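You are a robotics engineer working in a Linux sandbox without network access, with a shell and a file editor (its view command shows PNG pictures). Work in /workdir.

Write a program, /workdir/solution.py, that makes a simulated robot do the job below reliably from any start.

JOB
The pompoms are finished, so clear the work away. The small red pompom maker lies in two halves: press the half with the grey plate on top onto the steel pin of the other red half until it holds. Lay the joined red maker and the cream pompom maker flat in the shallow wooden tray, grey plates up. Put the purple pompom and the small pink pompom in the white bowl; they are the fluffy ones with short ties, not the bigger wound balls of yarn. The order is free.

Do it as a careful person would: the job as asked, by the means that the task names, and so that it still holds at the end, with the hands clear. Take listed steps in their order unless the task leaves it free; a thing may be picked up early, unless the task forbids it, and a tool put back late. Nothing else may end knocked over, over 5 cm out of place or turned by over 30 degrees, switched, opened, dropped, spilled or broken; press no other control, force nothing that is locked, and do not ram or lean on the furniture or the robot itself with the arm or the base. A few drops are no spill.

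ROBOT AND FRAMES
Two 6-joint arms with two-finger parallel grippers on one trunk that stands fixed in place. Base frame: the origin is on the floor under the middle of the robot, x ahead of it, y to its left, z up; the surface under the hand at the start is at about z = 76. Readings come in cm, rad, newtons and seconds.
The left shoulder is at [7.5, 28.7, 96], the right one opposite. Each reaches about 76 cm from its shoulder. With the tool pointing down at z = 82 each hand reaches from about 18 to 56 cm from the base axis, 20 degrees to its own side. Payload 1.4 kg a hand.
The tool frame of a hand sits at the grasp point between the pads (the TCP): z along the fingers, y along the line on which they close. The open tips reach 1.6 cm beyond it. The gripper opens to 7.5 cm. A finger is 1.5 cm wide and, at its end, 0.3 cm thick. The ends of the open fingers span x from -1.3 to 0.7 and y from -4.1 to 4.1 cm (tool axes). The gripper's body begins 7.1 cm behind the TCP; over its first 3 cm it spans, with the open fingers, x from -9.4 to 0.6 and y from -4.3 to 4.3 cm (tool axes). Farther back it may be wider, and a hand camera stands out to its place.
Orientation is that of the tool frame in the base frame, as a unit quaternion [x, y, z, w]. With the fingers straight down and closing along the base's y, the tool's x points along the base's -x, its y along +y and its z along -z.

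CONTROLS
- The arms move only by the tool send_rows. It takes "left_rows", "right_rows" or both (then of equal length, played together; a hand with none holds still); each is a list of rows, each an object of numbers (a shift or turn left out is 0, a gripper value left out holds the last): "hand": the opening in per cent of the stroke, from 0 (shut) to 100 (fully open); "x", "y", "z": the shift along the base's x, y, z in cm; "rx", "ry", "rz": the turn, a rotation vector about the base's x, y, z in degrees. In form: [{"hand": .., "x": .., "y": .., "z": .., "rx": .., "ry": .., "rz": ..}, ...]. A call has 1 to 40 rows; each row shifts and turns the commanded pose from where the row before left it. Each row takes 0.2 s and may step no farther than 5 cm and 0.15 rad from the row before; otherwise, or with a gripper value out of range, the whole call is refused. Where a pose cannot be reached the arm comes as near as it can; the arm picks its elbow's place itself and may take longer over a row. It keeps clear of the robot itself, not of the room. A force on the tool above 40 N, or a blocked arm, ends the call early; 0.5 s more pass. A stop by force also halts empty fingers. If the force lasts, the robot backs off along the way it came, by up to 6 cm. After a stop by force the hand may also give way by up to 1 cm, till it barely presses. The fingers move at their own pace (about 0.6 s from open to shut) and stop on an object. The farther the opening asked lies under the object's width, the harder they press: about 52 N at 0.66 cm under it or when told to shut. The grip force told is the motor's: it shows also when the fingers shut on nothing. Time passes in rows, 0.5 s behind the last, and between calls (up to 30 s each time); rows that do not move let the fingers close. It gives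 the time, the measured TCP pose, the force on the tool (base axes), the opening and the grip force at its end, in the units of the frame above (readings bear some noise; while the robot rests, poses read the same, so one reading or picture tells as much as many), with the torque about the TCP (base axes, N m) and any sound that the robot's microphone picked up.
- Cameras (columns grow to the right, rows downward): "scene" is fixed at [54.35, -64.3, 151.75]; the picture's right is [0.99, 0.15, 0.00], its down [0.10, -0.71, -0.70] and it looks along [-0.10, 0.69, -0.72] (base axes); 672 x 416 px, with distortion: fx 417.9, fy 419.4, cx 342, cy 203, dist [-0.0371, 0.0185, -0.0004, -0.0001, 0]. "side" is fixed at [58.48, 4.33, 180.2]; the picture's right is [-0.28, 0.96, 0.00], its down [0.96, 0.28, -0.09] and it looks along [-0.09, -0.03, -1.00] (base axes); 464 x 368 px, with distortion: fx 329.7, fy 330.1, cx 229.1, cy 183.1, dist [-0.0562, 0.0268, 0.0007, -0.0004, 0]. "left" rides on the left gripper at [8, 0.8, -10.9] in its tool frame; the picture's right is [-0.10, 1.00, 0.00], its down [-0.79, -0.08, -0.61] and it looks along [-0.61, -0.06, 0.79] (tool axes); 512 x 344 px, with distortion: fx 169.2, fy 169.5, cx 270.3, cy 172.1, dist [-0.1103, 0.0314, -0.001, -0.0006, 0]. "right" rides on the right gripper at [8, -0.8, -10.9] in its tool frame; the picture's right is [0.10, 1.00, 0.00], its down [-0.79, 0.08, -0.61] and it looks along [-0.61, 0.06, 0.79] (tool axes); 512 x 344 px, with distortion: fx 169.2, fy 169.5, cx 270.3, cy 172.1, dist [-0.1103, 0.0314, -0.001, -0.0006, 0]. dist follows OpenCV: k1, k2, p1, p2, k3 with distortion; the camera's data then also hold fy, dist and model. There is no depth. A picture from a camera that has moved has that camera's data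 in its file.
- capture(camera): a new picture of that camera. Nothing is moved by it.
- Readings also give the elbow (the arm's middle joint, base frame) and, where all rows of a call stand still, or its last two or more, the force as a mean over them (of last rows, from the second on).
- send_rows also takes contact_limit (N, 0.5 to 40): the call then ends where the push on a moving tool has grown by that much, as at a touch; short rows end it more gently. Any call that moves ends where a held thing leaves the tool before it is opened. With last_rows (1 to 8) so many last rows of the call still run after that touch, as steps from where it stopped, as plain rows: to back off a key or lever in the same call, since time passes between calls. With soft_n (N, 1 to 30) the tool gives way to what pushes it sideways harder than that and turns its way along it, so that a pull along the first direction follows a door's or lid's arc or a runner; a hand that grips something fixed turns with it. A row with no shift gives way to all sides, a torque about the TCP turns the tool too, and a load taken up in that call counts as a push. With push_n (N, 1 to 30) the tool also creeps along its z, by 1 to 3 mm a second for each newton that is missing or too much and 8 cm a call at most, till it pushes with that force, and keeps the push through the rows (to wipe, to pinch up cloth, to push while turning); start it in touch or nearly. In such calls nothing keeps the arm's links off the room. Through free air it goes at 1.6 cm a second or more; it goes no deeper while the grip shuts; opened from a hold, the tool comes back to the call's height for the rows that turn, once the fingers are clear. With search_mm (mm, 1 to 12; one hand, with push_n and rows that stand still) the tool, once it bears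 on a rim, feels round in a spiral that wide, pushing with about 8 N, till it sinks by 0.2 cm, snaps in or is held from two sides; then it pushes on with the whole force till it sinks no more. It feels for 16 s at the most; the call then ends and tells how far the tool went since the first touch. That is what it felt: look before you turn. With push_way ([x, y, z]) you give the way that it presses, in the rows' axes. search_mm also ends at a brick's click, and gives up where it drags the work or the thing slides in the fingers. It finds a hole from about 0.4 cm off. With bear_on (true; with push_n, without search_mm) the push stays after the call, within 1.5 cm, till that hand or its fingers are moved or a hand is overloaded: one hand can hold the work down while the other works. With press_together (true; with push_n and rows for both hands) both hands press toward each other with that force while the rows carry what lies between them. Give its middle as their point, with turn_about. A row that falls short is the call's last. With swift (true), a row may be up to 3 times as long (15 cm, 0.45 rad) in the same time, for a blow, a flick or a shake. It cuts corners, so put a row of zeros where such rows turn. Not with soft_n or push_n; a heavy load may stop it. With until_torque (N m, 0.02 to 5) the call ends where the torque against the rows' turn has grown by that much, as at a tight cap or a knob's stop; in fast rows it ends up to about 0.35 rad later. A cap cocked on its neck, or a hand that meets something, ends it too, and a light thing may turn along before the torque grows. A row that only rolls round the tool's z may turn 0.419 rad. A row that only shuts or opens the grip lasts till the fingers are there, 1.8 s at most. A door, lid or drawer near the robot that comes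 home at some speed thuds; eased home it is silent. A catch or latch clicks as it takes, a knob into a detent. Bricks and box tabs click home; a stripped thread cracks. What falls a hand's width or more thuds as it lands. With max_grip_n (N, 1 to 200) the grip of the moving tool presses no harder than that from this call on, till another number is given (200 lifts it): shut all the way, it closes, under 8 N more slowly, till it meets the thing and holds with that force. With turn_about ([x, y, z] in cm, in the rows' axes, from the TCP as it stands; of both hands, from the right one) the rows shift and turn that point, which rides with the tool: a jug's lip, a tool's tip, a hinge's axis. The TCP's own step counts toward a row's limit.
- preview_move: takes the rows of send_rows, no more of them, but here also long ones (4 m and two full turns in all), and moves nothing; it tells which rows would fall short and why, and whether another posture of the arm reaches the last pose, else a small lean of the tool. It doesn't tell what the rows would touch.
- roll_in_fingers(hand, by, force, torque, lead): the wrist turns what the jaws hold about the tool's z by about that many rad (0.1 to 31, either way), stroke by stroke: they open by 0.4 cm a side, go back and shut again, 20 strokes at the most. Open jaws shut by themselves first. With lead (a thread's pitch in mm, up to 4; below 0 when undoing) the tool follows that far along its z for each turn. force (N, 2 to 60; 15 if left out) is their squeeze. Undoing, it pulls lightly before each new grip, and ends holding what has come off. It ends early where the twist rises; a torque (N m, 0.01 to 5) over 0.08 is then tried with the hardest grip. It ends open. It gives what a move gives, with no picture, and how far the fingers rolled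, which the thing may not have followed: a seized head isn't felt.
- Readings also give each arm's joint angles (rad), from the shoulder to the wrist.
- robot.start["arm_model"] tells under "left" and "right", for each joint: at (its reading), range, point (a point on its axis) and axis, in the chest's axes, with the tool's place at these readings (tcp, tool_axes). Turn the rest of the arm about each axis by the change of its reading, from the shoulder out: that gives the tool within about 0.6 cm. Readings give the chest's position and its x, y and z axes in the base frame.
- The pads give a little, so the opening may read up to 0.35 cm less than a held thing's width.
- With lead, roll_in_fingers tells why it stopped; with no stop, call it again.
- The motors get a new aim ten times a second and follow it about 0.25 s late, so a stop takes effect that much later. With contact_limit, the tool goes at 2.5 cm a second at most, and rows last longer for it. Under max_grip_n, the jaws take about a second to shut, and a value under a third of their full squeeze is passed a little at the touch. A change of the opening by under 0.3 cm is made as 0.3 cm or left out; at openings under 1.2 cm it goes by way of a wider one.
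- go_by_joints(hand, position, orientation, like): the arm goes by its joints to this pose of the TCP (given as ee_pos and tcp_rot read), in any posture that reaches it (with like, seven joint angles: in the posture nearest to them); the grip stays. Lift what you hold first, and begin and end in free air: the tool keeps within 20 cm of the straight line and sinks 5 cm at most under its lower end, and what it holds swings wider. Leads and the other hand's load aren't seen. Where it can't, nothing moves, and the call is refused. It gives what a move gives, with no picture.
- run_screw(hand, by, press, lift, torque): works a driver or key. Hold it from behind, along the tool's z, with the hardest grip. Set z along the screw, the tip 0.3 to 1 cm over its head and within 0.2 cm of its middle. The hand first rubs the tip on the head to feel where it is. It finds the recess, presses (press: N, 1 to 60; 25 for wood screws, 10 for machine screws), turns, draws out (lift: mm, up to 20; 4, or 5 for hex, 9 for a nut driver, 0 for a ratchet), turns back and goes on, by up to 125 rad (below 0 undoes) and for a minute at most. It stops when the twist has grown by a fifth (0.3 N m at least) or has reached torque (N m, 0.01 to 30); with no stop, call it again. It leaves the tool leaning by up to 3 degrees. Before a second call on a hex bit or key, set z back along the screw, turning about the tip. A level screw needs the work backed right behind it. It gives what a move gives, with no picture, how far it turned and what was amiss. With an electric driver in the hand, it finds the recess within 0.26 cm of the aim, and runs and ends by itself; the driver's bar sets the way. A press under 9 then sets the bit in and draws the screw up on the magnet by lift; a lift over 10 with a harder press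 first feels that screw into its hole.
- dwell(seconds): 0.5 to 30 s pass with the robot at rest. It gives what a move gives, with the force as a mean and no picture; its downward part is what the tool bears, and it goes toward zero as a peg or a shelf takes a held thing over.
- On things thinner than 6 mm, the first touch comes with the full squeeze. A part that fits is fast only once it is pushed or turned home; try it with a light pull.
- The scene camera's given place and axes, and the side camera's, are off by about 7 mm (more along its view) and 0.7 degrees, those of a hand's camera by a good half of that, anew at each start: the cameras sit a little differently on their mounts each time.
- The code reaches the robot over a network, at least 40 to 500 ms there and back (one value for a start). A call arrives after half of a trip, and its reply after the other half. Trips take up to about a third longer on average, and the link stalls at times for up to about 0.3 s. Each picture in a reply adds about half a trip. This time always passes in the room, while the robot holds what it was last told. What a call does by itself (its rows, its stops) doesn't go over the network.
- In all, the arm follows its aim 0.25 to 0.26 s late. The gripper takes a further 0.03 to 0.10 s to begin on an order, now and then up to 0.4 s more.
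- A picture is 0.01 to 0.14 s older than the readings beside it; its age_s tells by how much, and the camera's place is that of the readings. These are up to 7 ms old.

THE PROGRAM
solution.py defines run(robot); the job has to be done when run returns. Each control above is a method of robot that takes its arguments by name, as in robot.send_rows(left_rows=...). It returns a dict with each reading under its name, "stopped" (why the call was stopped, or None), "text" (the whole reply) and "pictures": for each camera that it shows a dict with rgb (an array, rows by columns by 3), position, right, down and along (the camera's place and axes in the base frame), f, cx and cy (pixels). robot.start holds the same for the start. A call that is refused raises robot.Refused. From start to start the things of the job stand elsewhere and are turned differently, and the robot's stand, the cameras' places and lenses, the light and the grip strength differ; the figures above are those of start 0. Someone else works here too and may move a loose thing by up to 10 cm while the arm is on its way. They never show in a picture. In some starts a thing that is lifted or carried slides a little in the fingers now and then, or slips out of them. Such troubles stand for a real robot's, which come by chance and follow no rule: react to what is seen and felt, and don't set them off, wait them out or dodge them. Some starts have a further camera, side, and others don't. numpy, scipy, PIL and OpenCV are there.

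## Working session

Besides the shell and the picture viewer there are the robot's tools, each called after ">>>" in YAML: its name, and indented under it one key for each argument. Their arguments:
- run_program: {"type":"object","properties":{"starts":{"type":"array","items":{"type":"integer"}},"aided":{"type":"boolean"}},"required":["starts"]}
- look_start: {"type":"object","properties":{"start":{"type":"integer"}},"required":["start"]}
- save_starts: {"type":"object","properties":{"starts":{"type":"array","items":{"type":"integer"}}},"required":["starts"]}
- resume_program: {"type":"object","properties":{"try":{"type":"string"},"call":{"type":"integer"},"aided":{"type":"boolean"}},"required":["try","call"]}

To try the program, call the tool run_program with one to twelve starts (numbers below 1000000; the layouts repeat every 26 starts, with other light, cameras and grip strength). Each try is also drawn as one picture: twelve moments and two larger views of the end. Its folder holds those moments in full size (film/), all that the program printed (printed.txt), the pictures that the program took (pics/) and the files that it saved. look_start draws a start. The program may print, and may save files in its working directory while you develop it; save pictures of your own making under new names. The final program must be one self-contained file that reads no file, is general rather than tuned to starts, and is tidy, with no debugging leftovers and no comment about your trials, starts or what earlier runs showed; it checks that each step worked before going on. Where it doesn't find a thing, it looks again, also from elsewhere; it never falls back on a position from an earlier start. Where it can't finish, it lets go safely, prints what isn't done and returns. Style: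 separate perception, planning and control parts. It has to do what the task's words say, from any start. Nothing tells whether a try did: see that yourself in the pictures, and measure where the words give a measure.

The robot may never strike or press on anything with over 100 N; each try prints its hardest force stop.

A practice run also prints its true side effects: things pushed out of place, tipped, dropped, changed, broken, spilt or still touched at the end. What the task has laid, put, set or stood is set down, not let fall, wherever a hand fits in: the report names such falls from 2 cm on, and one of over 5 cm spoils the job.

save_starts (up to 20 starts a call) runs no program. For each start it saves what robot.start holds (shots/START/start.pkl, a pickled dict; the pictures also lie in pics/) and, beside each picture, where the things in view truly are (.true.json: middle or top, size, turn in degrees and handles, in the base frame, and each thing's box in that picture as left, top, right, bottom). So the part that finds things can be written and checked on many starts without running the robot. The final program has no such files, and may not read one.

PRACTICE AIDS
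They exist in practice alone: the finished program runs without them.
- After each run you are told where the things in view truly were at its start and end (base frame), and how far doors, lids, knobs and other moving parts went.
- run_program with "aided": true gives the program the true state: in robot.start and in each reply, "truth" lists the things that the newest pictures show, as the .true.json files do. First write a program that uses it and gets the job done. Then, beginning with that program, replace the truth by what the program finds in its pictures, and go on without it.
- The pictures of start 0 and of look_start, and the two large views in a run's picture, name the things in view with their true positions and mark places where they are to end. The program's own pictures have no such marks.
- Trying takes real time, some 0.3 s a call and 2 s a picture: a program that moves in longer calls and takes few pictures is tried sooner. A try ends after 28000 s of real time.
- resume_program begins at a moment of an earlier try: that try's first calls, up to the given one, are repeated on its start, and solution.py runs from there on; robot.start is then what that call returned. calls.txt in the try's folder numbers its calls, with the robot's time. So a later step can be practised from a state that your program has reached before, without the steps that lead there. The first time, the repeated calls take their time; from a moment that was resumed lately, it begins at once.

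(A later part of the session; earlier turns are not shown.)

```bash
cd /workdir && cat src/d_planning.py
```

```text
# ======================================================================================================== planning
# A world maps each kind of thing to its pose. A hold is the pose of the tool in the frame of the thing it grips.

HOVER = 8.0
DETOUR_COST = 3.0
AZIMUTHS = np.radians(np.arange(0, 360, 15))
LOOKOUTS = [np.array([x, y, TABLE_Z]) for y in (-26.0, 0.0, 26.0) for x in (36.0, 56.0)]
LEANS = np.radians([0, -15, 10, 20, 28, 35, 41, 46, 50, 53, 56])


def tool_rotation(azimuth, lean):
    """Fingers that close level and lean from straight down toward the azimuth, with the camera behind them."""
    return rotation(azimuth * UP) @ rotation([0, -lean, 0]) @ np.diag([-1.0, 1.0, -1.0])


def stack(poses):
    return np.array([pose.rot for pose in poses]), np.array([pose.pos for pose in poses])


class Reach:
    """Which tool poses an arm can take: it turns on its base, bends in one plane, and swings and rolls its wrist.

    In that plane the tool is truly pitched a few degrees from its readings; pitches holds what was seen of that.
    """
    JOINTS = [0, 1, 3, 4, 5, 6]

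    def __init__(self, start, side):
        model = start["arm_model"][side]
        chest = Pose(np.array(start["chest axes"], float).T, np.array(start["chest position"], float))
        tool = chest @ Pose(np.array(model["tool_axes"], float).T, np.array(model["tcp"], float))
        base, shoulder, elbow, pitch, swing, _ = chest(model["point"])[self.JOINTS]
        axes = np.array(model["axis"], float)[self.JOINTS] @ chest.rot.T
        wrist = swing + axes[4] * (axes[4] @ (pitch - swing))
        self.base = base * [1, 1, 0]
        self.shoulder = np.array([length((shoulder - base)[:2]), shoulder[2]])
        self.links = length(np.diff([shoulder, elbow, pitch, wrist], axis=0))
        self.wrist = tool.inverse()(wrist)
        level = np.cross(UP, wrist - base)
        senses = np.sign((axes * [UP, level, level, level, np.cross(level, wrist - pitch), tool.normal]).sum(axis=1))
        leeway = (np.array(model["range"]).T - model["at"])[:, self.JOINTS]
        self.limits = self._angles(*stack([tool]))[0] + np.sort(senses * leeway, axis=0)
        self.pitches = []

    def pitch_axis(self, point):
        return np.cross(UP, point - self.base) / self.distance(point)[..., None]

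    def skew(self, point):
        """The turn that is to be expected, at this point or at these, from the tool's reading to its true pose."""
        return Rotation.from_rotvec(np.mean(self.pitches or [0.0]) * self.pitch_axis(point)).as_matrix()

    def _angles(self, rots, places):
        upper, fore, last = self.links
        wrist = places + rots @ self.wrist - self.base
        bearing = heading(wrist)
        outward = np.c_[np.cos(bearing), np.sin(bearing), np.zeros(len(bearing))]
        fingers = rots[:, :, 2]
        dip = np.arctan2(-fingers[:, 2], (fingers * outward).sum(axis=1))
        swing = np.arcsin(np.clip((fingers * np.cross(outward, UP)).sum(axis=1), -1, 1))
        across = np.einsum("ni,nij->nj", -np.sin(dip)[:, None] * outward - np.cos(dip)[:, None] * UP, rots)
        span = np.c_[length(wrist[:, :2]) - last * np.cos(dip), wrist[:, 2] + last * np.sin(dip)] - self.shoulder
        bend = np.arccos(np.clip((length(span) ** 2 - upper ** 2 - fore ** 2) / (2 * upper * fore), -1, 1))
        upper_dip = -heading(span) - np.arctan2(fore * np.sin(bend), upper + fore * np.cos(bend))
        angles = np.c_[bearing, upper_dip, bend, dip - upper_dip - bend, swing, -heading(across)]
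        return angles, upper + fore - length(span)

    def slack(self, rots, places):
        """About how far each pose is from the end of the arm's reach; below zero beyond it."""
        angles, stretch = self._angles(self.skew(places).transpose(0, 2, 1) @ rots, places)
        return np.minimum(stretch, 15 * np.minimum(angles - self.limits[0], self.limits[1] - angles).min(axis=1))

    def confine(self, aim):
        """Draw a commanded pose back from the stop of the wrist and from the arm's full stretch."""
        for _ in range(3):
            (angles,), (stretch,) = self._angles(*stack([aim]))
            overbent = max(angles[3] - self.limits[1, 3] + 0.03, 0.0)
            aim = aim.turned(rotation(-overbent * self.pitch_axis(aim.pos)))
            aim = aim.shifted(min(stretch - 0.6, 0.0) * along(angles[0]))
        return aim

    def distance(self, point):
        return length((point - self.base)[..., :2])

    def sag(self, point):
        """About how far the hand stays under its aim out there."""
        return 0.05 * max(self.distance(point) - 35.0, 0.0)

    def pose(self, radius, bearing, z, lean):
        return Pose(tool_rotation(bearing, lean), self.base + radius * along(bearing) + z * UP)


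def gap(kind, pose, points):
    """How far the points are from a thing, which counts as solid down to the table; below zero inside it."""
    local = (points - pose.pos) @ pose.rot
    flat, above = local[..., :2], local[..., 2] - kind.height
    if kind.form == "pompom":
        return np.hypot(length(flat), np.maximum(local[..., 2] - kind.grip_height, 0)) - 0.8 * kind.radius
    if kind is TRAY:
        aside = np.maximum((np.abs(flat) - TRAY_OUTER).max(axis=-1), (TRAY_INNER - np.abs(flat)).min(axis=-1))
    elif kind is BOWL:
        inside = np.interp(local[..., 2], BOWL_INSIDE[:, 1], BOWL_INSIDE[:, 0])
        aside = np.maximum(length(flat) - kind.radius, 0.85 * (inside - length(flat)))
    else:
        bar = length(np.maximum(np.abs(flat) - [kind.half_length - 0.8, 0], 0)) - 0.8
        aside = np.minimum(length(flat) - kind.radius, bar)
    return np.where((aside > 0) & (above > 0), np.hypot(aside, above), np.maximum(aside, above))


def clearance(rots, places, points, obstacles):
    """For each pose, the least gap between its points and the obstacles."""
    spread = points @ rots.transpose(0, 2, 1) + places[:, None]
    gaps = [gap(kind, pose, spread).min(axis=1) for kind, pose in obstacles.items()]
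    return np.min(gaps + [np.full(len(places), np.inf)], axis=0)


def height_over_table(rots, places, points):
    return (rots[:, 2] @ points.T).min(axis=1) + places[:, 2] - TABLE_Z


def hand_points(opening):
    """Points on the hand, and in the space that its fingertips sweep as they shut."""
    depths, least, thickness = np.array(FINGER_SECTIONS[::-1]).T
    fingers = [[x, side * (opening / 2 + np.interp(z, depths, thickness)), z]
               for z in np.linspace(depths[0], depths[-1], 8) for side in (1, -1)
               for x in np.linspace(np.interp(z, depths, least), FINGER_EDGE, 3)]
    swept = [[x, y, z] for z, far_edge, _ in FINGER_SECTIONS[:2] for x in (far_edge, FINGER_EDGE)
             for y in np.linspace(-0.4, 0.4, 9) * opening]
    palm = [[x, y, -5.5] for x in (-9.4, -4.3, FINGER_EDGE) for y in (-2.0, 2.0)]
    return np.vstack([fingers, swept, palm, camera_points()])


def camera_points():
    box = np.array(list(itertools.product((-1.2, 1.2), (-2.0, 0.0, 2.0), (-1.2, 1.2)))) + CAMERA_BOX
    return np.vstack([box, CAMERA_BOX * [0.5, 1, 1]])


def body_points(kind):
    if kind.form == "pompom":
        return lathe([(0.5 * kind.radius, 0.0), (kind.radius, kind.grip_height)], count=8)
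    ends = [(side * kind.half_length * share, y) for side in (1, -1) for share in (0.75, 1.0) for y in (-0.7, 0.7)]
    return np.vstack([circle(kind.radius, 0.0, count=12), prism(ends, 0.0)])


def loose_opening(kind):
    """An opening that is just clear of the thing."""
    return min(FULL_OPENING, 2 * kind.radius + (0.3 if kind.form == "pompom" else 1.2))


def shortage(value, wanted):
    return np.maximum(wanted - value, 0) ** 2


def posture_costs(reach, tools, opening, obstacles, lean_weight=3.0):
    """What speaks against each of these tool poses: little reach to spare, a strong lean, things close by."""
    rots, places = stack(tools)
    slack = np.minimum(reach.slack(rots, places), reach.slack(rots, places + HOVER * UP) + 0.8)
    room = height_over_table(rots, places, camera_points()) - 0.3
    usable = (slack > 0.6) & (room > 0.3)
    room[usable] = np.minimum(room[usable], clearance(rots[usable], places[usable], hand_points(opening), obstacles))
    lean = np.arccos(np.clip(-rots[:, 2, 2], -1, 1))
    costs = (lean_weight * lean ** 2 + shortage(slack, 3.5) / 2 + 6 * shortage(slack, 2.0)
             + 2 * shortage(room, 1.8) + 6 * shortage(room, 0.8))
    return np.where(usable & (room > 0.1), costs, np.inf)


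def make_hold(kind, azimuth, lean, shortfall=0.0):
    rot = tool_rotation(azimuth, lean)
    tip_z, tip_x, _ = FINGER_SECTIONS[0]
    depth = kind.grip_depth - shortfall
    place = kind.middle + 0.4 * shortfall * UP - rot @ [-0.44 * depth, 0, tip_z - depth]
    lowest = min((place + rot @ [x, 0, tip_z])[2] for x in (tip_x, FINGER_EDGE))
    return Pose(rot, place + max(0.15 - lowest, 0) * UP)


def possible_holds(kind):
    """Pairs of a hold and its cost. A maker is taken by its ring, clear of its hinges; a far pompom by the tips."""
    if kind.form == "pompom":
        return [(make_hold(kind, azimuth, lean, shortfall), 2.5 * shortfall ** 2)
                for azimuth in AZIMUTHS for lean in LEANS for shortfall in (0.0, 0.5, 1.0)]
    return [(make_hold(kind, end + askew, lean), 6 * askew ** 2)
            for end in (0, np.pi) for askew in np.radians(np.arange(-40, 41, 10)) for lean in LEANS
            if abs(askew) < 0.45 + 0.5 * lean]


@dataclass
class Berths:
    """Poses in which a thing may be put down, each with a cost. The host is what it is put in or on, if anything."""
    host: Kind
    poses: list
    costs: np.ndarray


def free_berths(world, kind, host, poses, costs, wanted, least):
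    room = clearance(*stack(poses), body_points(kind), without(world, kind))
    costs = costs + 2 * shortage(room, wanted)
    keep = np.flatnonzero(room > least)
    return Berths(host, [poses[index] for index in keep], costs[keep])


def tray_berths(world, kind):
    """Places toward either end of the tray, which leaves the other end for the other maker."""
    spots = [(side * x, y) for side in (1, -1) for x in (4.0, 5.0, 6.0, 7.0) for y in (-3.0, -1.5, 0.0, 1.5, 3.0)]
    poses = [world[TRAY] @ Pose.flat(x, y, TRAY_FLOOR, yaw) for x, y in spots for yaw in AZIMUTHS]
    costs = np.repeat([0.3 * (abs(x) - 6) ** 2 + 0.05 * y ** 2 for x, y in spots], len(AZIMUTHS))
    return free_berths(world, kind, TRAY, poses, costs, wanted=2.2, least=0.7)


def rest_height(world, kind, point):
    """How high a pompom's foot comes to rest over this point of the bowl, on the bowl or on the other pompom."""
    bowl, size = world[BOWL], kind.grip_height
    radii = np.linspace(0, BOWL_INSIDE[-1, 0], 30)
    aside = np.abs(radii - length((point - bowl.pos)[:2]))
    floor = np.interp(radii, *BOWL_INSIDE.T)
    heights = [bowl.pos[2] + (floor + np.sqrt(np.maximum(size ** 2 - aside ** 2, 0)))[aside < size].max()]
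    for other, pose in without(world, kind).items():
        between, touching = length((point - pose.pos)[:2]), size + other.grip_height
        if other.form == "pompom" and between < touching:
            heights.append(pose(other.middle)[2] + np.sqrt(touching ** 2 - between ** 2))
    return max(heights) - size


def bowl_berths(world, kind):
    """Places low in the bowl, somewhat off its middle so that both pompoms lie side by side."""
    poses, costs = [], []
    for radius, angle in itertools.product((2.2, 3.2), AZIMUTHS[::2]):
        point = world[BOWL].pos + radius * along(angle)
        height = rest_height(world, kind, point)
        for spare in (0.0, 0.6, 1.2):
            poses.append(Pose.flat(*point[:2], height + spare))
            costs.append(1.5 * (height - world[BOWL].pos[2]) + 2.5 * spare)
    return Berths(BOWL, poses, np.array(costs))


def pin_berths(world):
    """The plate half seated on the pin half, in line with it."""
    return Berths(PIN_HALF, [world[PIN_HALF] @ Pose.flat(0, 0, JOINED_LIFT, yaw) for yaw in (0, np.pi)], np.zeros(2))


def table_berths(world, kind, taker, bareness):
    """Free places on the table from which the taker's arm can easily take the thing."""
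    spots = [np.array([x, y, TABLE_Z]) for x in range(30, 49, 3) for y in range(-21, 22, 3)]
    poses, costs = [], []
    for spot in spots:
        if TRAY in world and (np.abs(world[TRAY].inverse()(spot)[:2]) < TRAY_OUTER).all():
            continue
        for askew in np.radians([0] if kind.form == "pompom" else [-40, -20, 0, 20, 40, 140, 160, 180, 200, 220]):
            poses.append(Pose.flat(*spot, heading(spot - taker.base) + askew))
            costs.append(0.03 * (taker.distance(spot) - 39) ** 2 + 0.04 * length(spot - world[kind].pos)
                         + np.sin(askew) ** 2 + 15 * (1 - bareness(spot)))
    return free_berths(world, kind, None, poses, np.array(costs), wanted=4.5, least=2.0)


@dataclass
class Placement:
    cost: float
    berth: Pose = None
    tool: Pose = None


def plan_placement(reach, world, kind, hold, berths, near=None):
    """The best berth and tool pose for a thing held so. A maker keeps its lean; a pompom may be turned any way."""
    if not berths.poses:
        return Placement(np.inf)
    if kind.form == "pompom":
        middle = hold.inverse()(kind.middle)
        rots = [tool_rotation(azimuth, lean) for azimuth in AZIMUTHS for lean in LEANS]
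        tools = [Pose(rot, berth(kind.middle) - rot @ middle) for berth in berths.poses for rot in rots]
    else:
        tools = [berth @ hold for berth in berths.poses]
    each = len(tools) // len(berths.poses)
    if berths.host is PIN_HALF:
        costs = posture_costs(reach, tools, loose_opening(kind), without(world, kind, PIN_HALF), lean_weight=80.0)
    else:
        costs = posture_costs(reach, tools, loose_opening(kind), without(world, kind))
    costs += np.repeat(berths.costs, each) + change_costs(tools, near)
    best = costs.argmin()
    if costs[best] == np.inf:
        return Placement(np.inf)
    return Placement(costs[best], berths.poses[best // each], tools[best])


def differences(tools, other):
    """By what angle each tool pose is turned from the other one, and how far it is shifted."""
    rots, places = stack(tools)
    return np.arccos(np.clip(((rots * other.rot).sum(axis=(1, 2)) - 1) / 2, -1, 1)), length((places - other.pos)[:, :2])


def change_costs(tools, near, shunned=()):
    """A slight preference for staying near the tool's present pose, and a strong one against grasps that failed."""
    costs = np.zeros(len(tools))
    if near is not None:
        turn, shift = differences(tools, near)
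        costs += 1.5 * turn + 0.1 * shift
    for grasp in shunned:
        turn, shift = differences(tools, grasp)
        costs += 4.0 * np.exp(-(turn / 0.25) ** 2) * (shift < 3.0)
    return costs


@dataclass
class Transfer:
    """Which arm takes a thing by which hold, and the berth that it can then put it in."""
    cost: float
    side: str = None
    hold: Pose = None
    berth: Pose = None


def plan_transfer(reaches, world, kind, berths, near, shunned):
    """The best hold with which one arm can both take the thing and put it in one of the berths."""
    holds, hold_costs = zip(*possible_holds(kind))
    tools = [world[kind] @ hold for hold in holds]
    hold_costs = np.array(hold_costs) + change_costs(tools, near, shunned)
    best = Transfer(np.inf)
    for side, reach in reaches.items():
        costs = posture_costs(reach, tools, FULL_OPENING, without(world, kind)) + hold_costs
        for index in np.argsort(costs)[:1 if kind.form == "pompom" else None]:
            if costs[index] >= best.cost:
                break
            placement = plan_placement(reach, world, kind, holds[index], berths)
            if costs[index] + placement.cost < best.cost:
                best = Transfer(costs[index] + placement.cost, side, holds[index], placement.berth)
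    return best


@dataclass
class Errand:
    """A thing to move: to its goal, or, given a taker, to a place on the table that suits the taker's arm."""
    kind: Kind
    taker: Reach = None
    bareness: object = None

    def berths(self, world):
        if self.taker:
            return table_berths(world, self.kind, self.taker, self.bareness)
        if self.kind is PLATE_HALF:
            return pin_berths(world)
        return (tray_berths if HOMES[self.kind] is TRAY else bowl_berths)(world, self.kind)

    def plan(self, reaches, world, shunned=(), near=None):
        others = without(world, PIN_HALF) if self.kind is PLATE_HALF and is_stacked(world) else world
        return plan_transfer(reaches, others, self.kind, self.berths(world), near, shunned)


def choose_errand(reaches, world, kind, bareness, shunned):
    """Take the thing straight to its goal, or first bring it or the pin half nearer; None if neither can be done."""
    direct = Errand(kind)
    best, least = direct, direct.plan(reaches, world, shunned).cost
    for moved, taker in itertools.product([kind, PIN_HALF] if kind is PLATE_HALF else [kind], reaches.values()):
        if least < DETOUR_COST:
            break
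        detour = Errand(moved, taker, bareness)
        first = detour.plan(reaches, world, shunned)
        if DETOUR_COST + first.cost < least:
            cost = DETOUR_COST + first.cost + min(direct.plan(reaches, {**world, moved: first.berth}).cost, 100.0)
            if cost < least:
                best, least = detour, cost
    return best if np.isfinite(least) else None


def choose_onward(reaches, side, world, kind, hold, bareness):
    """For a thing already held: straight to its home, or to the table in reach of the arm nearest to that."""
    direct = Errand(kind)
    if plan_placement(reaches[side], world, kind, hold, direct.berths(world)).cost < 2 * DETOUR_COST:
        return direct
    return Errand(kind, min(reaches.values(), key=lambda reach: reach.distance(world[HOMES[kind]].pos)), bareness)


def plan_look(reaches, world, point):
    """The arm and the pose, well above all things, from which a hand's camera shows this point best."""
    options = []
    for side, reach in reaches.items():
        bearing, distance = heading(point - reach.base), reach.distance(point)
        radii = np.repeat(np.minimum(max(distance, 28.0), [90.0, 66.0, 60.0, 54.0, 48.0, 40.0]), len(LEANS))
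        tools = [reach.pose(radius, bearing, TABLE_Z + 15, lean) for radius, lean in zip(radii, itertools.cycle(LEANS))]
        costs = posture_costs(reach, tools, FULL_OPENING, world) + 0.15 * (distance - radii) + 0.01 * distance
        options.append((costs.min(), side, tools[costs.argmin()]))
    return min(options, key=lambda option: option[0])[1:]


def swing_path(reach, start, goal):
    """Poses from start to goal that swing about the arm's base and never turn the wrist through its stop."""
    polar, leans = [], []
    for pose in (start, goal):
        bearing = heading(pose.pos - reach.base)
        azimuth = bearing + wrap(heading(pose.rot[:, 1]) - np.pi / 2 - bearing)
        polar.append(np.array([reach.distance(pose.pos), bearing, pose.pos[2], azimuth]))
        leans.append(rotation(-azimuth * UP) @ pose.rot)
    change, tip = polar[1] - polar[0], rotation_vector(leans[1] @ leans[0].T)
    count = 2 + int(max(length(goal.pos - start.pos) / 2.0, abs(change[3]) / 0.09, length(tip) / 0.09))
    path = []
    for share in np.linspace(0, 1, count):
        radius, bearing, z, azimuth = polar[0] + share * change
        path.append(Pose(rotation(azimuth * UP) @ rotation(share * tip) @ leans[0],
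                         reach.base + radius * along(bearing) + z * UP))
    return path


def plan_route(reach, start, goal, points, obstacles, margin):
    """The swing from start to goal, raised no more than it takes to keep the points clear of table and things."""
    path = swing_path(reach, start, goal)
    rots, places = stack(path)
    lifts = np.maximum(margin - height_over_table(rots, places, points), 0)
    for _ in range(30):
        lifts += 0.5 * (clearance(rots, places + lifts[:, None] * UP, points, obstacles) < margin)
    steps_apart = np.abs(np.subtract.outer(np.arange(len(path)), np.arange(len(path))))
    lifts = (lifts - np.maximum(steps_apart - 2, 0)).max(axis=1)
    route = [pose.shifted((lift + reach.sag(pose.pos)) * UP) for pose, lift in zip(path + [goal], [*lifts, 0.0])]
    return route[:1] + route
```

```bash
cd /workdir && cat src/c_perception.py
```

```text
# ====================================================================================================== perception

LEAST_SCORE = 0.3


def camera_pose(picture):
    left, _, right = np.linalg.svd(np.array([picture[axis] for axis in ("right", "down", "along")], float).T)
    return Pose(left @ right, np.array(picture["position"], float))


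class View:
    """A picture with its camera. Colours are taken relative to the table's wood, which removes any colour cast."""

    def __init__(self, picture, camera, tool=None, opening=FULL_OPENING, wood=None):
        self.camera, self.tool = camera, tool
        self.tilt_doubt = 0.005 if tool is None else 0.05
        self.lens = np.array([[picture["f"], 0, picture["cx"]], [0, picture.get("fy", picture["f"]), picture["cy"]],
                              [0, 0, 1.0]])
        self.distortion = np.array(picture.get("dist", np.zeros(5)), float)
        self.rgb = picture["rgb"]
        self.size = np.array(self.rgb.shape[1::-1])
        self.free = np.ones(self.rgb.shape[:2], np.uint8)
        if tool is not None:
            for solid in hand_solids(opening):
                cv2.fillConvexPoly(self.free, cv2.convexHull(self.project(tool(solid)).round().astype(np.int32)), 0)
            self.free = cv2.erode(self.free, np.ones((5, 5), np.uint8))
        self.wood = self._wood_colour(wood)
        red, green, blue = cv2.split((self.rgb / self.wood).astype(np.float32))
        brightness = (red + green + blue) / 3
        self.channels = np.dstack([brightness, red - green, blue - green, (green - blue) / (brightness + 0.15)])

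    def level(self, turn):
        """Put the hand's tilt right, once something that lies flat has shown it."""
        self.camera, self.tool = self.camera.turned(turn, self.tool.pos), self.tool.turned(turn)
        self.tilt_doubt = 0.015

    def _wood_colour(self, known):
        """The table's colour in this picture; what the camera has shown of it before keeps other things out."""
        pixels = np.mgrid[2:self.size[0]:5, 2:self.size[1]:5].reshape(2, -1).T
        colours = self.rgb[pixels[:, 1], pixels[:, 0]] + 1.0
        brightness = colours.mean(axis=1)
        hues = colours / brightness[:, None]
        wood = ((self.rays(pixels)[:, 2] < 0) & (self.free[pixels[:, 1], pixels[:, 0]] > 0)
                & (np.abs(self.on_plane(pixels, TABLE_Z)[:, :2] - [55, 0]) < [30, 50]).all(axis=1)
                & (colours[:, 0] > 1.1 * colours[:, 2]) & (colours.max(axis=1) < 245))
        if known is not None:
            wood &= length(hues - known / known.mean()) < 0.07
        if wood.sum() < 50:
            return colours.mean(axis=0) if known is None else known
        return np.median(hues[wood], axis=0) * np.median(brightness[wood])

    def project(self, points):
        local = (np.asarray(points, float) - self.camera.pos) @ self.camera.rot
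        x, y = np.moveaxis(local[..., :2] / np.maximum(local[..., 2:], 1e-3), -1, 0).clip(-4, 4)
        k1, k2, p1, p2, k3 = self.distortion
        r2 = x * x + y * y
        gain = 1 + r2 * (k1 + r2 * (k2 + r2 * k3))
        bent = np.stack([x * gain + 2 * p1 * x * y + p2 * (r2 + 2 * x * x),
                         y * gain + 2 * p2 * x * y + p1 * (r2 + 2 * y * y)], axis=-1)
        return bent * np.diag(self.lens)[:2] + self.lens[:2, 2]

    def rays(self, pixels):
        pixels = np.asarray(pixels, float)
        flat = cv2.undistortPointsIter(pixels.reshape(-1, 1, 2), self.lens, self.distortion, None, None, (3, 30, 1e-9))
        return (np.c_[flat[:, 0], np.ones(len(flat))] @ self.camera.rot.T).reshape(pixels.shape[:-1] + (3,))

    def on_plane(self, pixels, z):
        rays = self.rays(pixels)
        return self.camera.pos + rays * ((z - self.camera.pos[2]) / (rays[..., 2:] - 1e-9))

    def scale(self, point):
        """Pixels to the centimetre at this point."""
        return self.lens[0, 0] / max((point - self.camera.pos) @ self.camera.normal, 1.0)

    def shows(self, pixels):
        inside = ((pixels > 2) & (pixels < self.size - 3)).all(axis=-1)
        index = np.where(inside[..., None], pixels, 0).round().astype(int)
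        return inside & (self.free[index[..., 1], index[..., 0]] > 0)

    def sample(self, pixels):
        grid = np.atleast_3d(pixels if pixels.ndim == 3 else pixels[None]).astype(np.float32)
        values = cv2.remap(self.channels, grid, None, cv2.INTER_CUBIC, borderMode=cv2.BORDER_REPLICATE)
        return values.reshape(pixels.shape[:-1] + (-1,))


def ramp(value, zero, one):
    return np.clip((value - zero) / (one - zero), 0, 1)


def colour_share(channels, colour):
    """How clearly these channel values have the colour, from 0 to 1."""
    brightness = channels[..., 0]
    red, blue = np.moveaxis(channels[..., 1:3] / (np.abs(brightness[..., None]) + 0.15), -1, 0)
    if colour == "red":
        return ramp(red, 0.1, 0.3) * ramp(blue, -0.14, -0.06) * ramp(blue - 0.3 * red, 0.12, 0.04)
    if colour == "pink":
        return ramp(red, 0.15, 0.3) * ramp(blue - 0.3 * red, -0.01, 0.08) * ramp(blue, 0.9, 0.7)
    if colour == "purple":
        return ramp(blue - red, 0.4, 0.7) * ramp(red, -0.12, -0.02)
    if colour == "grey":
        return ramp(blue - red, 0.05, 0.17) * ramp(red, 0.02, -0.04) * ramp(blue, 0.5, 0.35)
    if colour == "pale":
        return ramp(brightness, 0.6, 0.9) * ramp(np.abs(red), 0.3, 0.2)
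    if colour == "orange":
        return ramp(red, 0.15, 0.3) * ramp(blue, 0.0, -0.1)
    return ramp(np.hypot(red, blue), 0.12, 0.07)


class Hull:
    """The outline of one convex piece in a picture."""

    def __init__(self, view, points):
        pixels = view.project(points)
        corners = cv2.convexHull(pixels.astype(np.float32), returnPoints=False).ravel()
        steps = np.roll(pixels[corners], -1, axis=0) - pixels[corners]
        self.corners = points[corners]
        self.lengths = length(steps) + 1e-9
        self.normals = steps[:, ::-1] * [1, -1] / self.lengths[:, None]
        self.offsets = (self.normals * pixels[corners]).sum(axis=1)

    def distance(self, pixels):
        return (pixels @ self.normals.T - self.offsets).max(axis=1)

    def samples(self, spacing):
        ends = np.r_[0, np.cumsum(self.lengths)]
        count = int(np.clip(ends[-1] / spacing, 4, 300))
        places = (np.arange(count) + 0.5) * ends[-1] / count
        side = np.searchsorted(ends, places) - 1
        share = ((places - ends[side]) / self.lengths[side])[:, None]
        return self.corners[side] * (1 - share) + np.roll(self.corners, -1, axis=0)[side] * share, self.normals[side]


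@dataclass
class Outline:
    """Points on the visible edges of a thing, with their outward normals in the picture and their kind of edge."""
    points: np.ndarray
    pixels: np.ndarray
    normals: np.ndarray
    edges: np.ndarray
    seen_share: float


def trace_pieces(view, pieces, pose, spacing):
    hulls = [Hull(view, pose(piece.points)) for piece in pieces]
    gap = min(1.5, 0.15 * view.scale(pose.pos))
    parts = []
    for piece, hull in zip(pieces, hulls):
        points, normals = hull.samples(spacing)
        pixels = view.project(points)
        edges = np.tile(np.array(piece.edge, float), (len(points), 1))
        keep, lower = np.ones(len(points), bool), np.full(len(points), np.inf)
        for other, other_hull in zip(pieces, hulls):
            if other is piece or MARK in (piece.layer, other.layer):
                continue
            if other.layer >= piece.layer:
                keep &= other_hull.distance(pixels) > (gap / 2 if other.layer == piece.layer else 1.3 * gap)
            else:
                lower = np.minimum(lower, other_hull.distance(pixels))
        if piece.edge_on_lower:
            edges[lower < 0] = piece.edge_on_lower
        keep &= np.abs(lower) > gap
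        parts.append((points[keep], pixels[keep], normals[keep], edges[keep]))
    return [np.vstack(column) for column in zip(*parts)]


def trace_strips(view, strips, pose):
    points = pose(strips.points)
    pixels = view.project(points)
    runs = view.project(pose(strips.points + 0.05 * strips.runs)) - pixels
    normals = runs[:, ::-1] * [1, -1] / (length(runs)[:, None] + 1e-9)
    widths = ((pixels - view.project(pose(strips.across))) * normals).sum(axis=1)
    facing = ((view.camera.pos - points) * (strips.facings @ pose.rot.T)).sum(axis=1) > 0
    eye, local = pose.inverse()(view.camera.pos), strips.points
    at_rim = local + (eye - local) * (TRAY_HEIGHT - local[:, 2:]) / max(eye[2] - TRAY_FLOOR, 1.0)
    behind_wall = (local[:, 2] == TRAY_FLOOR) & (np.abs(at_rim[:, :2]) > TRAY_INNER).any(axis=1)
    keep = facing & ~behind_wall & (np.abs(widths) > np.where(strips.facings[:, 2] > 0, 1.5, 4.0))
    return points[keep], pixels[keep], (normals * np.sign(widths)[:, None])[keep], strips.edges[keep]


def trace(view, shape, pose, hidden_by=(), spacing=1.5):
    points, pixels, normals, edges = (trace_strips(view, shape, pose) if isinstance(shape, Strips)
                                      else trace_pieces(view, shape, pose, spacing))
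    seen = view.shows(pixels) & ((points - view.camera.pos) @ view.camera.normal > 1)
    for hull in hidden_by:
        seen &= hull.distance(pixels) > 2.5
    return Outline(points[seen], pixels[seen], normals[seen], edges[seen], seen.mean() if len(seen) else 0.0)


def find_edges(view, outline, reach, blur):
    """For each outline point, how far along its normal the best edge lies (pixels) and how clear it is (0 to 1)."""
    span = max(1, round(2 * blur))
    steps = np.arange(-reach - 1 - span / 2, reach + 1.01 + span / 2, 0.5)
    values = view.sample(outline.pixels[:, None] + steps[:, None] * outline.normals[:, None])
    profile = np.einsum("nsc,nc->ns", values, outline.edges)
    drop, steps = profile[:, :-2 * span] - profile[:, 2 * span:], steps[span:-span]
    best = 2 + np.argmax((drop * np.exp(-0.5 * (steps / reach) ** 2))[:, 2:-2], axis=1)
    around = np.take_along_axis(drop, best[:, None] + np.arange(-2, 3), axis=1)
    weights = np.maximum(around - 0.35 * around[:, 2:3], 0) + 1e-9
    return steps[best] + weights @ np.linspace(-1, 1, 5) / weights.sum(axis=1), around[:, 2].clip(0, 1)


@dataclass
class Match:
    """How well an outline lies on the picture's edges, on the whole and in its weakest fifth."""
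    pose: Pose
    score: float = 0.0
    weakest: float = 0.0
    seen_share: float = 0.0


def fit_outline(view, shape, pose, prior, reaches, hidden_by=(), roughness=0.12):
    """Move the pose till the outline lies on the picture's edges. prior(pose) gives further errors, in deviations."""
    slack = max(0.8, roughness * min(view.scale(pose.pos), 15.0))
    for reach in reaches:
        outline = trace(view, shape, pose, hidden_by)
        if len(outline.points) < 12:
            return Match(pose)
        offsets, clarity = find_edges(view, outline, reach, slack / 3)
        targets = outline.pixels + offsets[:, None] * outline.normals
        local = pose.inverse()(outline.points)
        deviation = max(0.3, reach / 4)

        def errors(step, base):
            moved = base.turned(rotation(step[:3])).shifted(step[3:])
            return np.r_[((view.project(moved(local)) - targets) * outline.normals).sum(axis=1), prior(moved)]

        for _ in range(3):
            now = errors(np.zeros(6), pose)
            slopes = np.array([(errors(1e-4 * axis, pose) - now) / 1e-4 for axis in np.eye(6)]).T
            weights = np.ones(len(now))
            weights[:len(local)] = clarity / (1 + (now[:len(local)] / (1.5 * deviation)) ** 2) / (4 * deviation ** 2)
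            weighted = slopes.T * weights
            step = -np.linalg.solve(weighted @ slopes + 1e-3 * np.eye(6), weighted @ now)
            pose = pose.turned(rotation(step[:3])).shifted(step[3:])
    outline = trace(view, shape, pose, hidden_by)
    if len(outline.points) < 12:
        return Match(pose)
    offsets, clarity = find_edges(view, outline, max(2.0, slack), slack / 3)
    hits = (clarity * np.exp(-0.5 * (offsets / slack) ** 2))[np.argsort(heading(outline.points - pose.pos))]
    fifths = np.convolve(np.tile(hits, 2), np.ones(len(hits) // 5), "valid") / (len(hits) // 5)
    return Match(pose, float(hits.mean()), float(fifths.min()), outline.seen_share)


def find_mount(picture, tool, opening):
    """Where a hand's camera really sits in the tool's frame, told by the outline of the fingers."""
    view = View(picture, camera_pose(picture))
    fingers = [Piece(solid, 0, SHADED_EDGE) for solid in finger_solids(opening, FINGER_SECTIONS[:4])]
    match = fit_outline(view, fingers, tool, near_prior(tool, 0.002, 0.4), (10, 10, 7, 4, 3, 2, 2))
    return (match.pose if match.score > 0.2 else tool).inverse() @ view.camera


def near_prior(expected, turn, shift):
    return lambda pose: np.r_[rotation_vector(expected.rot.T @ pose.rot) / turn,
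                              expected.rot.T @ (pose.pos - expected.pos) / shift]


def align_roughly(view, kind, pose, span, yaws, hidden_by=()):
    """Try shifts of up to span (cm) at each yaw, and give the pose whose outline has the most contrast."""
    middle = pose.pos + kind.height / 2 * UP
    scale = view.scale(middle)
    step = max(1.0, 0.17 * scale)
    count = int(min(span * scale / step, 9)) + 1
    shifts = step * np.mgrid[-count:count + 1, -count:count + 1].reshape(2, -1).T
    best_contrast, best = -np.inf, pose
    for yaw in yaws:
        turned = Pose.flat(*pose.pos, yaw)
        outline = trace(view, kind.shape, turned, hidden_by, spacing=2 * step)
        if len(outline.points) < 8:
            continue
        pixels = outline.pixels + shifts[:, None]
        across = view.sample(pixels - step * outline.normals) - view.sample(pixels + step * outline.normals)
        contrast = np.einsum("snc,nc->sn", across, outline.edges).clip(-0.5, 2.0).mean(axis=1)
        if contrast.max() > best_contrast:
            place = view.on_plane(view.project(middle) + shifts[contrast.argmax()], middle[2])
            best_contrast, best = contrast.max(), turned.shifted(place - middle)
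    return best


def resting_prior(view, start):
    """A thing rests on the table, as far as the camera's place is known. A hand's camera errs about the fingertips."""
    foot, doubt = (start.pos, 0.2) if view.tool is None else (np.r_[view.tool.pos[:2], TABLE_Z + 0.3], 0.5)
    return lambda pose: np.r_[pose.normal[:2] / view.tilt_doubt, pose.normal @ (pose.pos - foot) / doubt,
                              wrap(pose.yaw - start.yaw) / 0.5, (pose.pos - start.pos) / 3.0]


@dataclass
class Sighting:
    """A thing found in a picture. The turn about the fingertips, which set it upright, is a hand's error of tilt."""
    pose: Pose
    score: float
    seen_share: float
    turn: np.ndarray


def share_at(view, pixels, colour, hidden_by=(), unseen=1.0):
    seen = view.shows(pixels)
    for hull in hidden_by:
        seen &= hull.distance(pixels) > 1
    return colour_share(view.sample(pixels[seen]), colour).mean() if seen.any() else unseen

< truncated lines 301-365 >
...pend(np.unravel_index(response.argmax(), response.shape))
            response[length(self.GRID - self.GRID[found[-1]]) < apart] = 0
        return found


def blob_guesses(view, kind):
    """Places where a patch of the thing's colour and about its size stands out."""
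    colour, points = ("red", [kind.middle]) if kind in (PLATE_HALF, RED_MAKER) else kind.swatches[0]
    top = TopView(view, points[0][2])
    share = colour_share(top.channels, colour)
    response = top.mean_in_ring(share, 0, kind.radius) - top.mean_in_ring(share, kind.radius + 1.0, kind.radius + 2.5)
    return [Pose.flat(*top.GRID[peak], TABLE_Z) for peak in top.peaks(response, 0.12, kind.radius + 2.0, 5)]


def ball_guesses(view, kind):
    """Places of round patches of a pompom's colour, each as far from the camera as its size tells."""
    patches = (colour_share(cv2.blur(view.channels, (5, 5)), kind.swatches[0][0]) > 0.4).astype(np.uint8) & view.free
    patches = cv2.morphologyEx(patches, cv2.MORPH_OPEN, cv2.getStructuringElement(cv2.MORPH_ELLIPSE, (9, 9)))
    guesses = []
    for contour in cv2.findContours(patches, cv2.RETR_EXTERNAL, cv2.CHAIN_APPROX_NONE)[0]:
        rim = contour[:, 0][view.shows(contour + np.array([[3, 0], [-3, 0], [0, 3], [0, -3]])).all(axis=1)]
        if len(rim) > 30:
            rays = view.rays(rim)
            axis = np.linalg.lstsq(rays, length(rays), rcond=None)[0]
            middle = view.camera.pos + axis * kind.radius / np.sqrt(max(axis @ axis - 1, 1e-4))
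            guesses.append(Pose.flat(*(middle - kind.middle)))
    return [guess for guess in guesses if abs(guess.pos[2] - TABLE_Z) < 5]


def tray_guesses(view):
    """Poses at which the brightness drops outward along all four sides of the tray's rim."""
    top = TopView(view, TRAY.height)
    brightness = cv2.GaussianBlur(np.log(np.abs(top.channels[..., 0]) + 0.15), (0, 0), 1.2)
    slope = np.dstack(np.gradient(brightness)) * cv2.erode(top.seen, np.ones((5, 5)))[..., None]
    yaws, responses = np.arange(0, np.pi, np.radians(3)), []
    half = int(length(TRAY_OUTER) / top.STEP) + 2
    for yaw in yaws:
        corners = Pose.flat(0, 0, 0, yaw)(prism(rectangle(*TRAY_OUTER), 0.0))[:, :2]
        sides = []
        for a, b in zip(corners, np.roll(corners, -1, axis=0)):
            kernel = np.zeros((2 * half + 1, 2 * half + 1), np.float32)
            cv2.line(kernel, *(tuple(int(v) for v in (half + end[::-1] / top.STEP).round()) for end in (a, b)), 1.0)
            inward = -(a + b) / length(a + b)
            rise = (slope @ inward / 0.04).clip(0, 1).astype(np.float32)
            sides.append(cv2.filter2D(rise, -1, kernel / kernel.sum(), borderType=cv2.BORDER_CONSTANT))
        responses.append(np.mean(sides, axis=0) - 0.25 * np.std(sides, axis=0))
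    best = np.argmax(responses, axis=0)
    return [Pose.flat(*top.GRID[peak], TABLE_Z, yaws[best[peak]])
            for peak in top.peaks(np.max(responses, axis=0), 0.35, 4.0, 3)]


def search(view, kind, hidden_by=()):
    """All that may be this kind of thing in the picture."""
    if kind is TRAY:
        return [refind(view, kind, guess @ Pose.flat(x, 0, 0), hidden_by)
                for guess in tray_guesses(view) for x in (-3.0, 0.0, 3.0)]
    yaws = np.arange(0, np.pi, np.pi / 15) if kind.form == "maker" else [0.0]
    guesses = blob_guesses(view, kind) + (ball_guesses(view, kind) if kind.form == "pompom" and view.tool else [])
    return [match_resting(view, kind, guess, yaws, hidden_by, wary=True) for guess in guesses]


def refind(view, kind, expected, hidden_by=()):
    """The thing at about its expected pose."""
    turns = np.radians([0, -3, 3, -7, 7, -13, 13]) if kind.half_length else np.zeros(1)
    return match_resting(view, kind, expected, expected.yaw + turns, hidden_by)


def find_near(view, kind, expected, hidden_by=()):
    """The thing in a hand's picture, where it is expected or where it has been moved to; None if it does not show."""
    best = refind(view, kind, expected, hidden_by)
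    if best.score < (0.78 if kind in (TRAY, BOWL) else 0.55):
        others = search(view, kind, hidden_by)
        if kind in (TRAY, BOWL):
            others += [refind(view, kind, expected.shifted(distance * along(angle)), hidden_by)
                       for distance in (3.0, 7.5) for angle in np.radians(np.arange(0, 360, 45))]
        best = max([best] + [other for other in others if apart(other.pose, expected) < 18],
                   key=lambda sighting: sighting.score)
        if kind.half_length:
            best.pose = Pose.flat(*best.pose.pos, expected.yaw + wrap(best.pose.yaw - expected.yaw, np.pi))
    return best if best.score > kind.least_score else None


def most_likely(views, kind, weight, least):
    """The place that the views agree on best, as the name of the steepest view that shows it well and the pose."""
    found = {name: search(view, kind) for name, view in views.items()}

    def backing(pose):
        return [max([other.score for other in others if apart(other.pose, pose) < 6], default=0.0)
                for others in found.values()]

    def worth(pose):
        return weight(pose) * (max(backing(pose)) + sum(backing(pose))) / 2

    def slant(pair):
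        camera = views[pair[0]].camera
        return apart(camera, pair[1]) / (camera.pos[2] - TABLE_Z)

    best = max((sighting.pose for sightings in found.values() for sighting in sightings), key=worth, default=None)
    if best is None or worth(best) < least:
        return None, None
    return min([(name, sighting.pose) for name, sightings in found.items() for sighting in sightings
                if apart(sighting.pose, best) < 6 and sighting.score > 0.7 * max(backing(best))], key=slant)


def bareness(views):
    """A function that tells how surely the table is bare round a point, from 0 to 1."""
    tops = [TopView(view, 0.0) for view in views]
    bare = np.max([top.mean_in_ring(colour_share(top.channels, "wood"), 0, 5.0) for top in tops], axis=0)
    return lambda point: bare[tuple(((point[:2] - TopView.GRID[0, 0]) / TopView.STEP).round().astype(int))]


def cover(view, kind, pose):
    """The parts of the picture that a thing hides."""
    return [Hull(view, pose(piece.points)) for piece in kind.shape if piece.layer != MARK]


def find_in_bowl(view, kind, bowl):
    """Where the pompom lies in the bowl, by its colour within the rim; None if it does not show there."""
    step = 0.25
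    grid = np.mgrid[-7:7:step, -7:7:step].reshape(2, -1).T
    grid = grid[length(grid) < BOWL_INSIDE[-1, 0] - 0.5]
    pixels = view.project(bowl(np.c_[grid, np.full(len(grid), BOWL.height)]))
    share = colour_share(view.sample(pixels), kind.swatches[0][0]) * view.shows(pixels)
    if share.sum() * step ** 2 < 0.35 * kind.radius ** 2:
        return None
    foot = bowl.pos[2] + BOWL_INSIDE[1, 1]
    offset = (view.on_plane(share @ pixels / share.sum(), foot + kind.grip_height) - bowl.pos)[:2]
    offset *= min(1.0, (6.0 - kind.radius) / (length(offset) + 1e-9))
    return Pose.flat(*(bowl.pos[:2] + offset), foot)


def find_hold(view, kind, hold):
    """A maker's hold as the hand's own picture shows it. A slide counts only where it fits clearly better."""
    expected = view.tool @ hold.inverse()
    best = fit_outline(view, kind.shape, expected, None, ())
    slides = [view.tool.rot @ [x, 0, z] for z in (0, 0.8) for x in (0, 0.7, -0.7)] + [-1.5 * UP]
    for slide, reaches, gain in [(0.0, (3, 2, 2), 0.06)] + [(slide, (7, 5, 3, 2, 2), 0.15) for slide in slides]:
        start = expected.shifted(slide)
        match = fit_outline(view, kind.shape, start, near_prior(start, 0.08, 0.4), reaches)
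        if match.score > max(best.score + gain, 0.45):
            best = match
        if best.score > 0.65:
            break
    return best.pose.inverse() @ view.tool


def find_beneath(view, pin, plate):
    """The pin half, mostly hidden by the plate half that is held above it."""
    return fit_outline(view, PIN_HALF.shape, pin, near_prior(pin, 0.015, 0.3), (6, 4, 3, 2, 2),
                       cover(view, PLATE_HALF, plate))


def hangs_on(view, pin, plate, snapped):
    """Whether the pin half has come along with the lifted plate half: it is gone, and has snapped or lies nowhere."""
    hidden_by = cover(view, RED_MAKER, plate @ Pose.flat(0, 0, -JOINED_LIFT))
    top = view.project(pin(lathe([(1.2, 1.5), (1.6, 1.5), (2.0, 1.5)])))
    return share_at(view, top, "red", hidden_by) < 0.25 and (snapped or not find_near(view, PIN_HALF, pin, hidden_by))


def is_stacked(world):
    return apart(world[PLATE_HALF], world[PIN_HALF]) < 4.0


def without(world, *kinds):
    return {kind: pose for kind, pose in world.items() if kind not in kinds}


class Scene:
    """What is known of the things. A hand's close look counts first, and shows how far off the fixed cameras are."""

    def __init__(self, bases):
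        self.bases = np.array(bases)
        self.things = [PLATE_HALF, PIN_HALF, CREAM_MAKER, PURPLE_POMPOM, PINK_POMPOM]
        self.world = {}
        self.stowed = {}
        self.seen_only_by = {}
        self.camera_errors = defaultdict(lambda: [np.zeros(3)])
        self.doubted = []
        self.bareness = None

    @property
    def loose(self):
        return [kind for kind in self.things if kind not in self.stowed]

    def contents(self, home):
        return [kind for kind in self.stowed if HOMES[kind] is home]

    def place(self, kind, pose):
        """Note a thing's pose; what lies in it goes along."""
        if kind in self.world and kind.half_length:
            pose = Pose.flat(*pose.pos, self.world[kind].yaw + wrap(pose.yaw - self.world[kind].yaw, np.pi))
        self.world[kind] = pose
        self.world.update({thing: pose @ self.stowed[thing] for thing in self.contents(kind)})

    def merge_halves(self, pose):
        for half in (PLATE_HALF, PIN_HALF):
            self.things.remove(half)
            self.world.pop(half, None)
            self.seen_only_by.pop(half, None)
        self.things.insert(0, RED_MAKER)
        self.world[RED_MAKER] = pose

    def part_halves(self, pose):
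        """The red maker has turned out to be the plate half alone."""
        self.things[:1] = [PLATE_HALF, PIN_HALF]
        self.world.pop(RED_MAKER, None)
        self.world[PLATE_HALF] = pose

    def doubt(self, kind):
        self.doubted.append((kind, self.world[kind]))

    def credit(self, kind, pose):
        """How far to believe a sighting: less out of reach, far from the last one, or where a close look failed."""
        if kind.form == "maker" and any(apart(pose, self.world[thing]) < 3 for thing in self.contents(TRAY)):
            return 0.0
        distance = length((pose.pos - self.bases)[:, :2]).min()
        moved = apart(pose, self.world[kind]) if kind in self.world else 0.0
        doubts = sum(other is kind and apart(pose, place) < 5 for other, place in self.doubted)
        return ramp(distance, 84, 74) * (1.0 if moved < 18 else 0.7) * 0.8 ** doubts

    def camera_error(self, name):
        return np.median(self.camera_errors[name], axis=0)

    def survey(self, pictures):
        """Take in the fixed cameras' pictures, and give the things that they do not show."""
        views = {name: View(picture, camera_pose(picture).shifted(self.camera_error(name)))
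                 for name, picture in pictures.items()}
        self.bareness = bareness(views.values())
        self.seen_only_by = {}
        for kind in [TRAY, BOWL] + self.loose:
            name, pose = most_likely(views, kind, partial(self.credit, kind), LEAST_SCORE)
            if name:
                self.place(kind, Pose.flat(*pose.pos[:2], TABLE_Z, pose.yaw))
                self.seen_only_by[kind] = name
        return [kind for kind in [TRAY, BOWL] + self.loose if kind not in self.seen_only_by]

    def discover(self, view, kind):
        """Look for a thing anywhere in a hand's picture, and tell whether it shows."""
        _, pose = most_likely({"hand": view}, kind, partial(self.credit, kind), kind.least_score)
        if pose is not None:
            self.place(kind, Pose.flat(*pose.pos[:2], TABLE_Z, pose.yaw))
        return pose is not None

    def correct(self, kind, pose):
        """Note a close look's pose, and shift by its news what only the same fixed camera has shown."""
        name = self.seen_only_by.pop(kind, None)
        if name and apart(pose, self.world[kind]) < 7:
            before = self.camera_error(name)
            self.camera_errors[name].append(before + (pose.pos - self.world[kind].pos) * [1, 1, 0])
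            for other in [other for other, camera in self.seen_only_by.items() if camera == name]:
                self.place(other, self.world[other].shifted(self.camera_error(name) - before))
        self.place(kind, pose)

    def sight(self, view, kind, hidden_by=()):
        inside = [hull for thing in self.contents(kind) for hull in cover(view, thing, self.world[thing])]
        return find_near(view, kind, self.world[kind], [*hidden_by, *inside])

    def sight_neighbours(self, view, known, hidden_by):
        """Correct the places of the things round the hand, other than those known, where it has a good view of them."""
        for kind, pose in without(self.world, *known, *self.stowed).items():
            steep = view.camera.pos[2] - TABLE_Z - kind.height > 0.25 * apart(view.camera, pose)
            if steep and apart(pose, view.tool) < 17 + max(kind.radius, kind.half_length):
                wide = kind in self.seen_only_by and kind is not TRAY
                sighting = self.sight(view, kind, hidden_by) if wide else refind(view, kind, pose, hidden_by)
                if sighting and sighting.score > 0.6 and sighting.seen_share > 0.65 and apart(sighting.pose, pose) < 12:
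                    self.correct(kind, sighting.pose)

    def seems_home(self, kind):
        if kind not in HOMES:
            return False
        local = self.world[HOMES[kind]].inverse()(self.world[kind].pos)[:2]
        return (np.abs(local) < TRAY_INNER - 2).all() if HOMES[kind] is TRAY else length(local) < BOWL.radius

    def take_stock(self, view, kind):
        """Note whether the thing lies in its home as it should. The view has just shown that home and is level."""
        home = self.world[HOMES[kind]]
        self.stowed.pop(kind, None)
        self.seen_only_by.pop(kind, None)
        if kind.form == "pompom":
            pose, flat = find_in_bowl(view, kind, home), True
        else:
            sighting = find_near(view, kind, self.world.get(kind, home))
            pose = sighting and sighting.pose
            flat = sighting and length(rotation_vector(sighting.turn)) < 0.14 and pose.pos[2] < home.pos[2] + 1.6
        if pose and kind is RED_MAKER and pose.pos[2] < home.pos[2] - 0.7:
            self.part_halves(pose.shifted(JOINED_LIFT * UP))
        elif pose:
            self.place(kind, pose)
            if flat and self.seems_home(kind):
                self.stowed[kind] = home.inverse() @ self.world[kind]
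```

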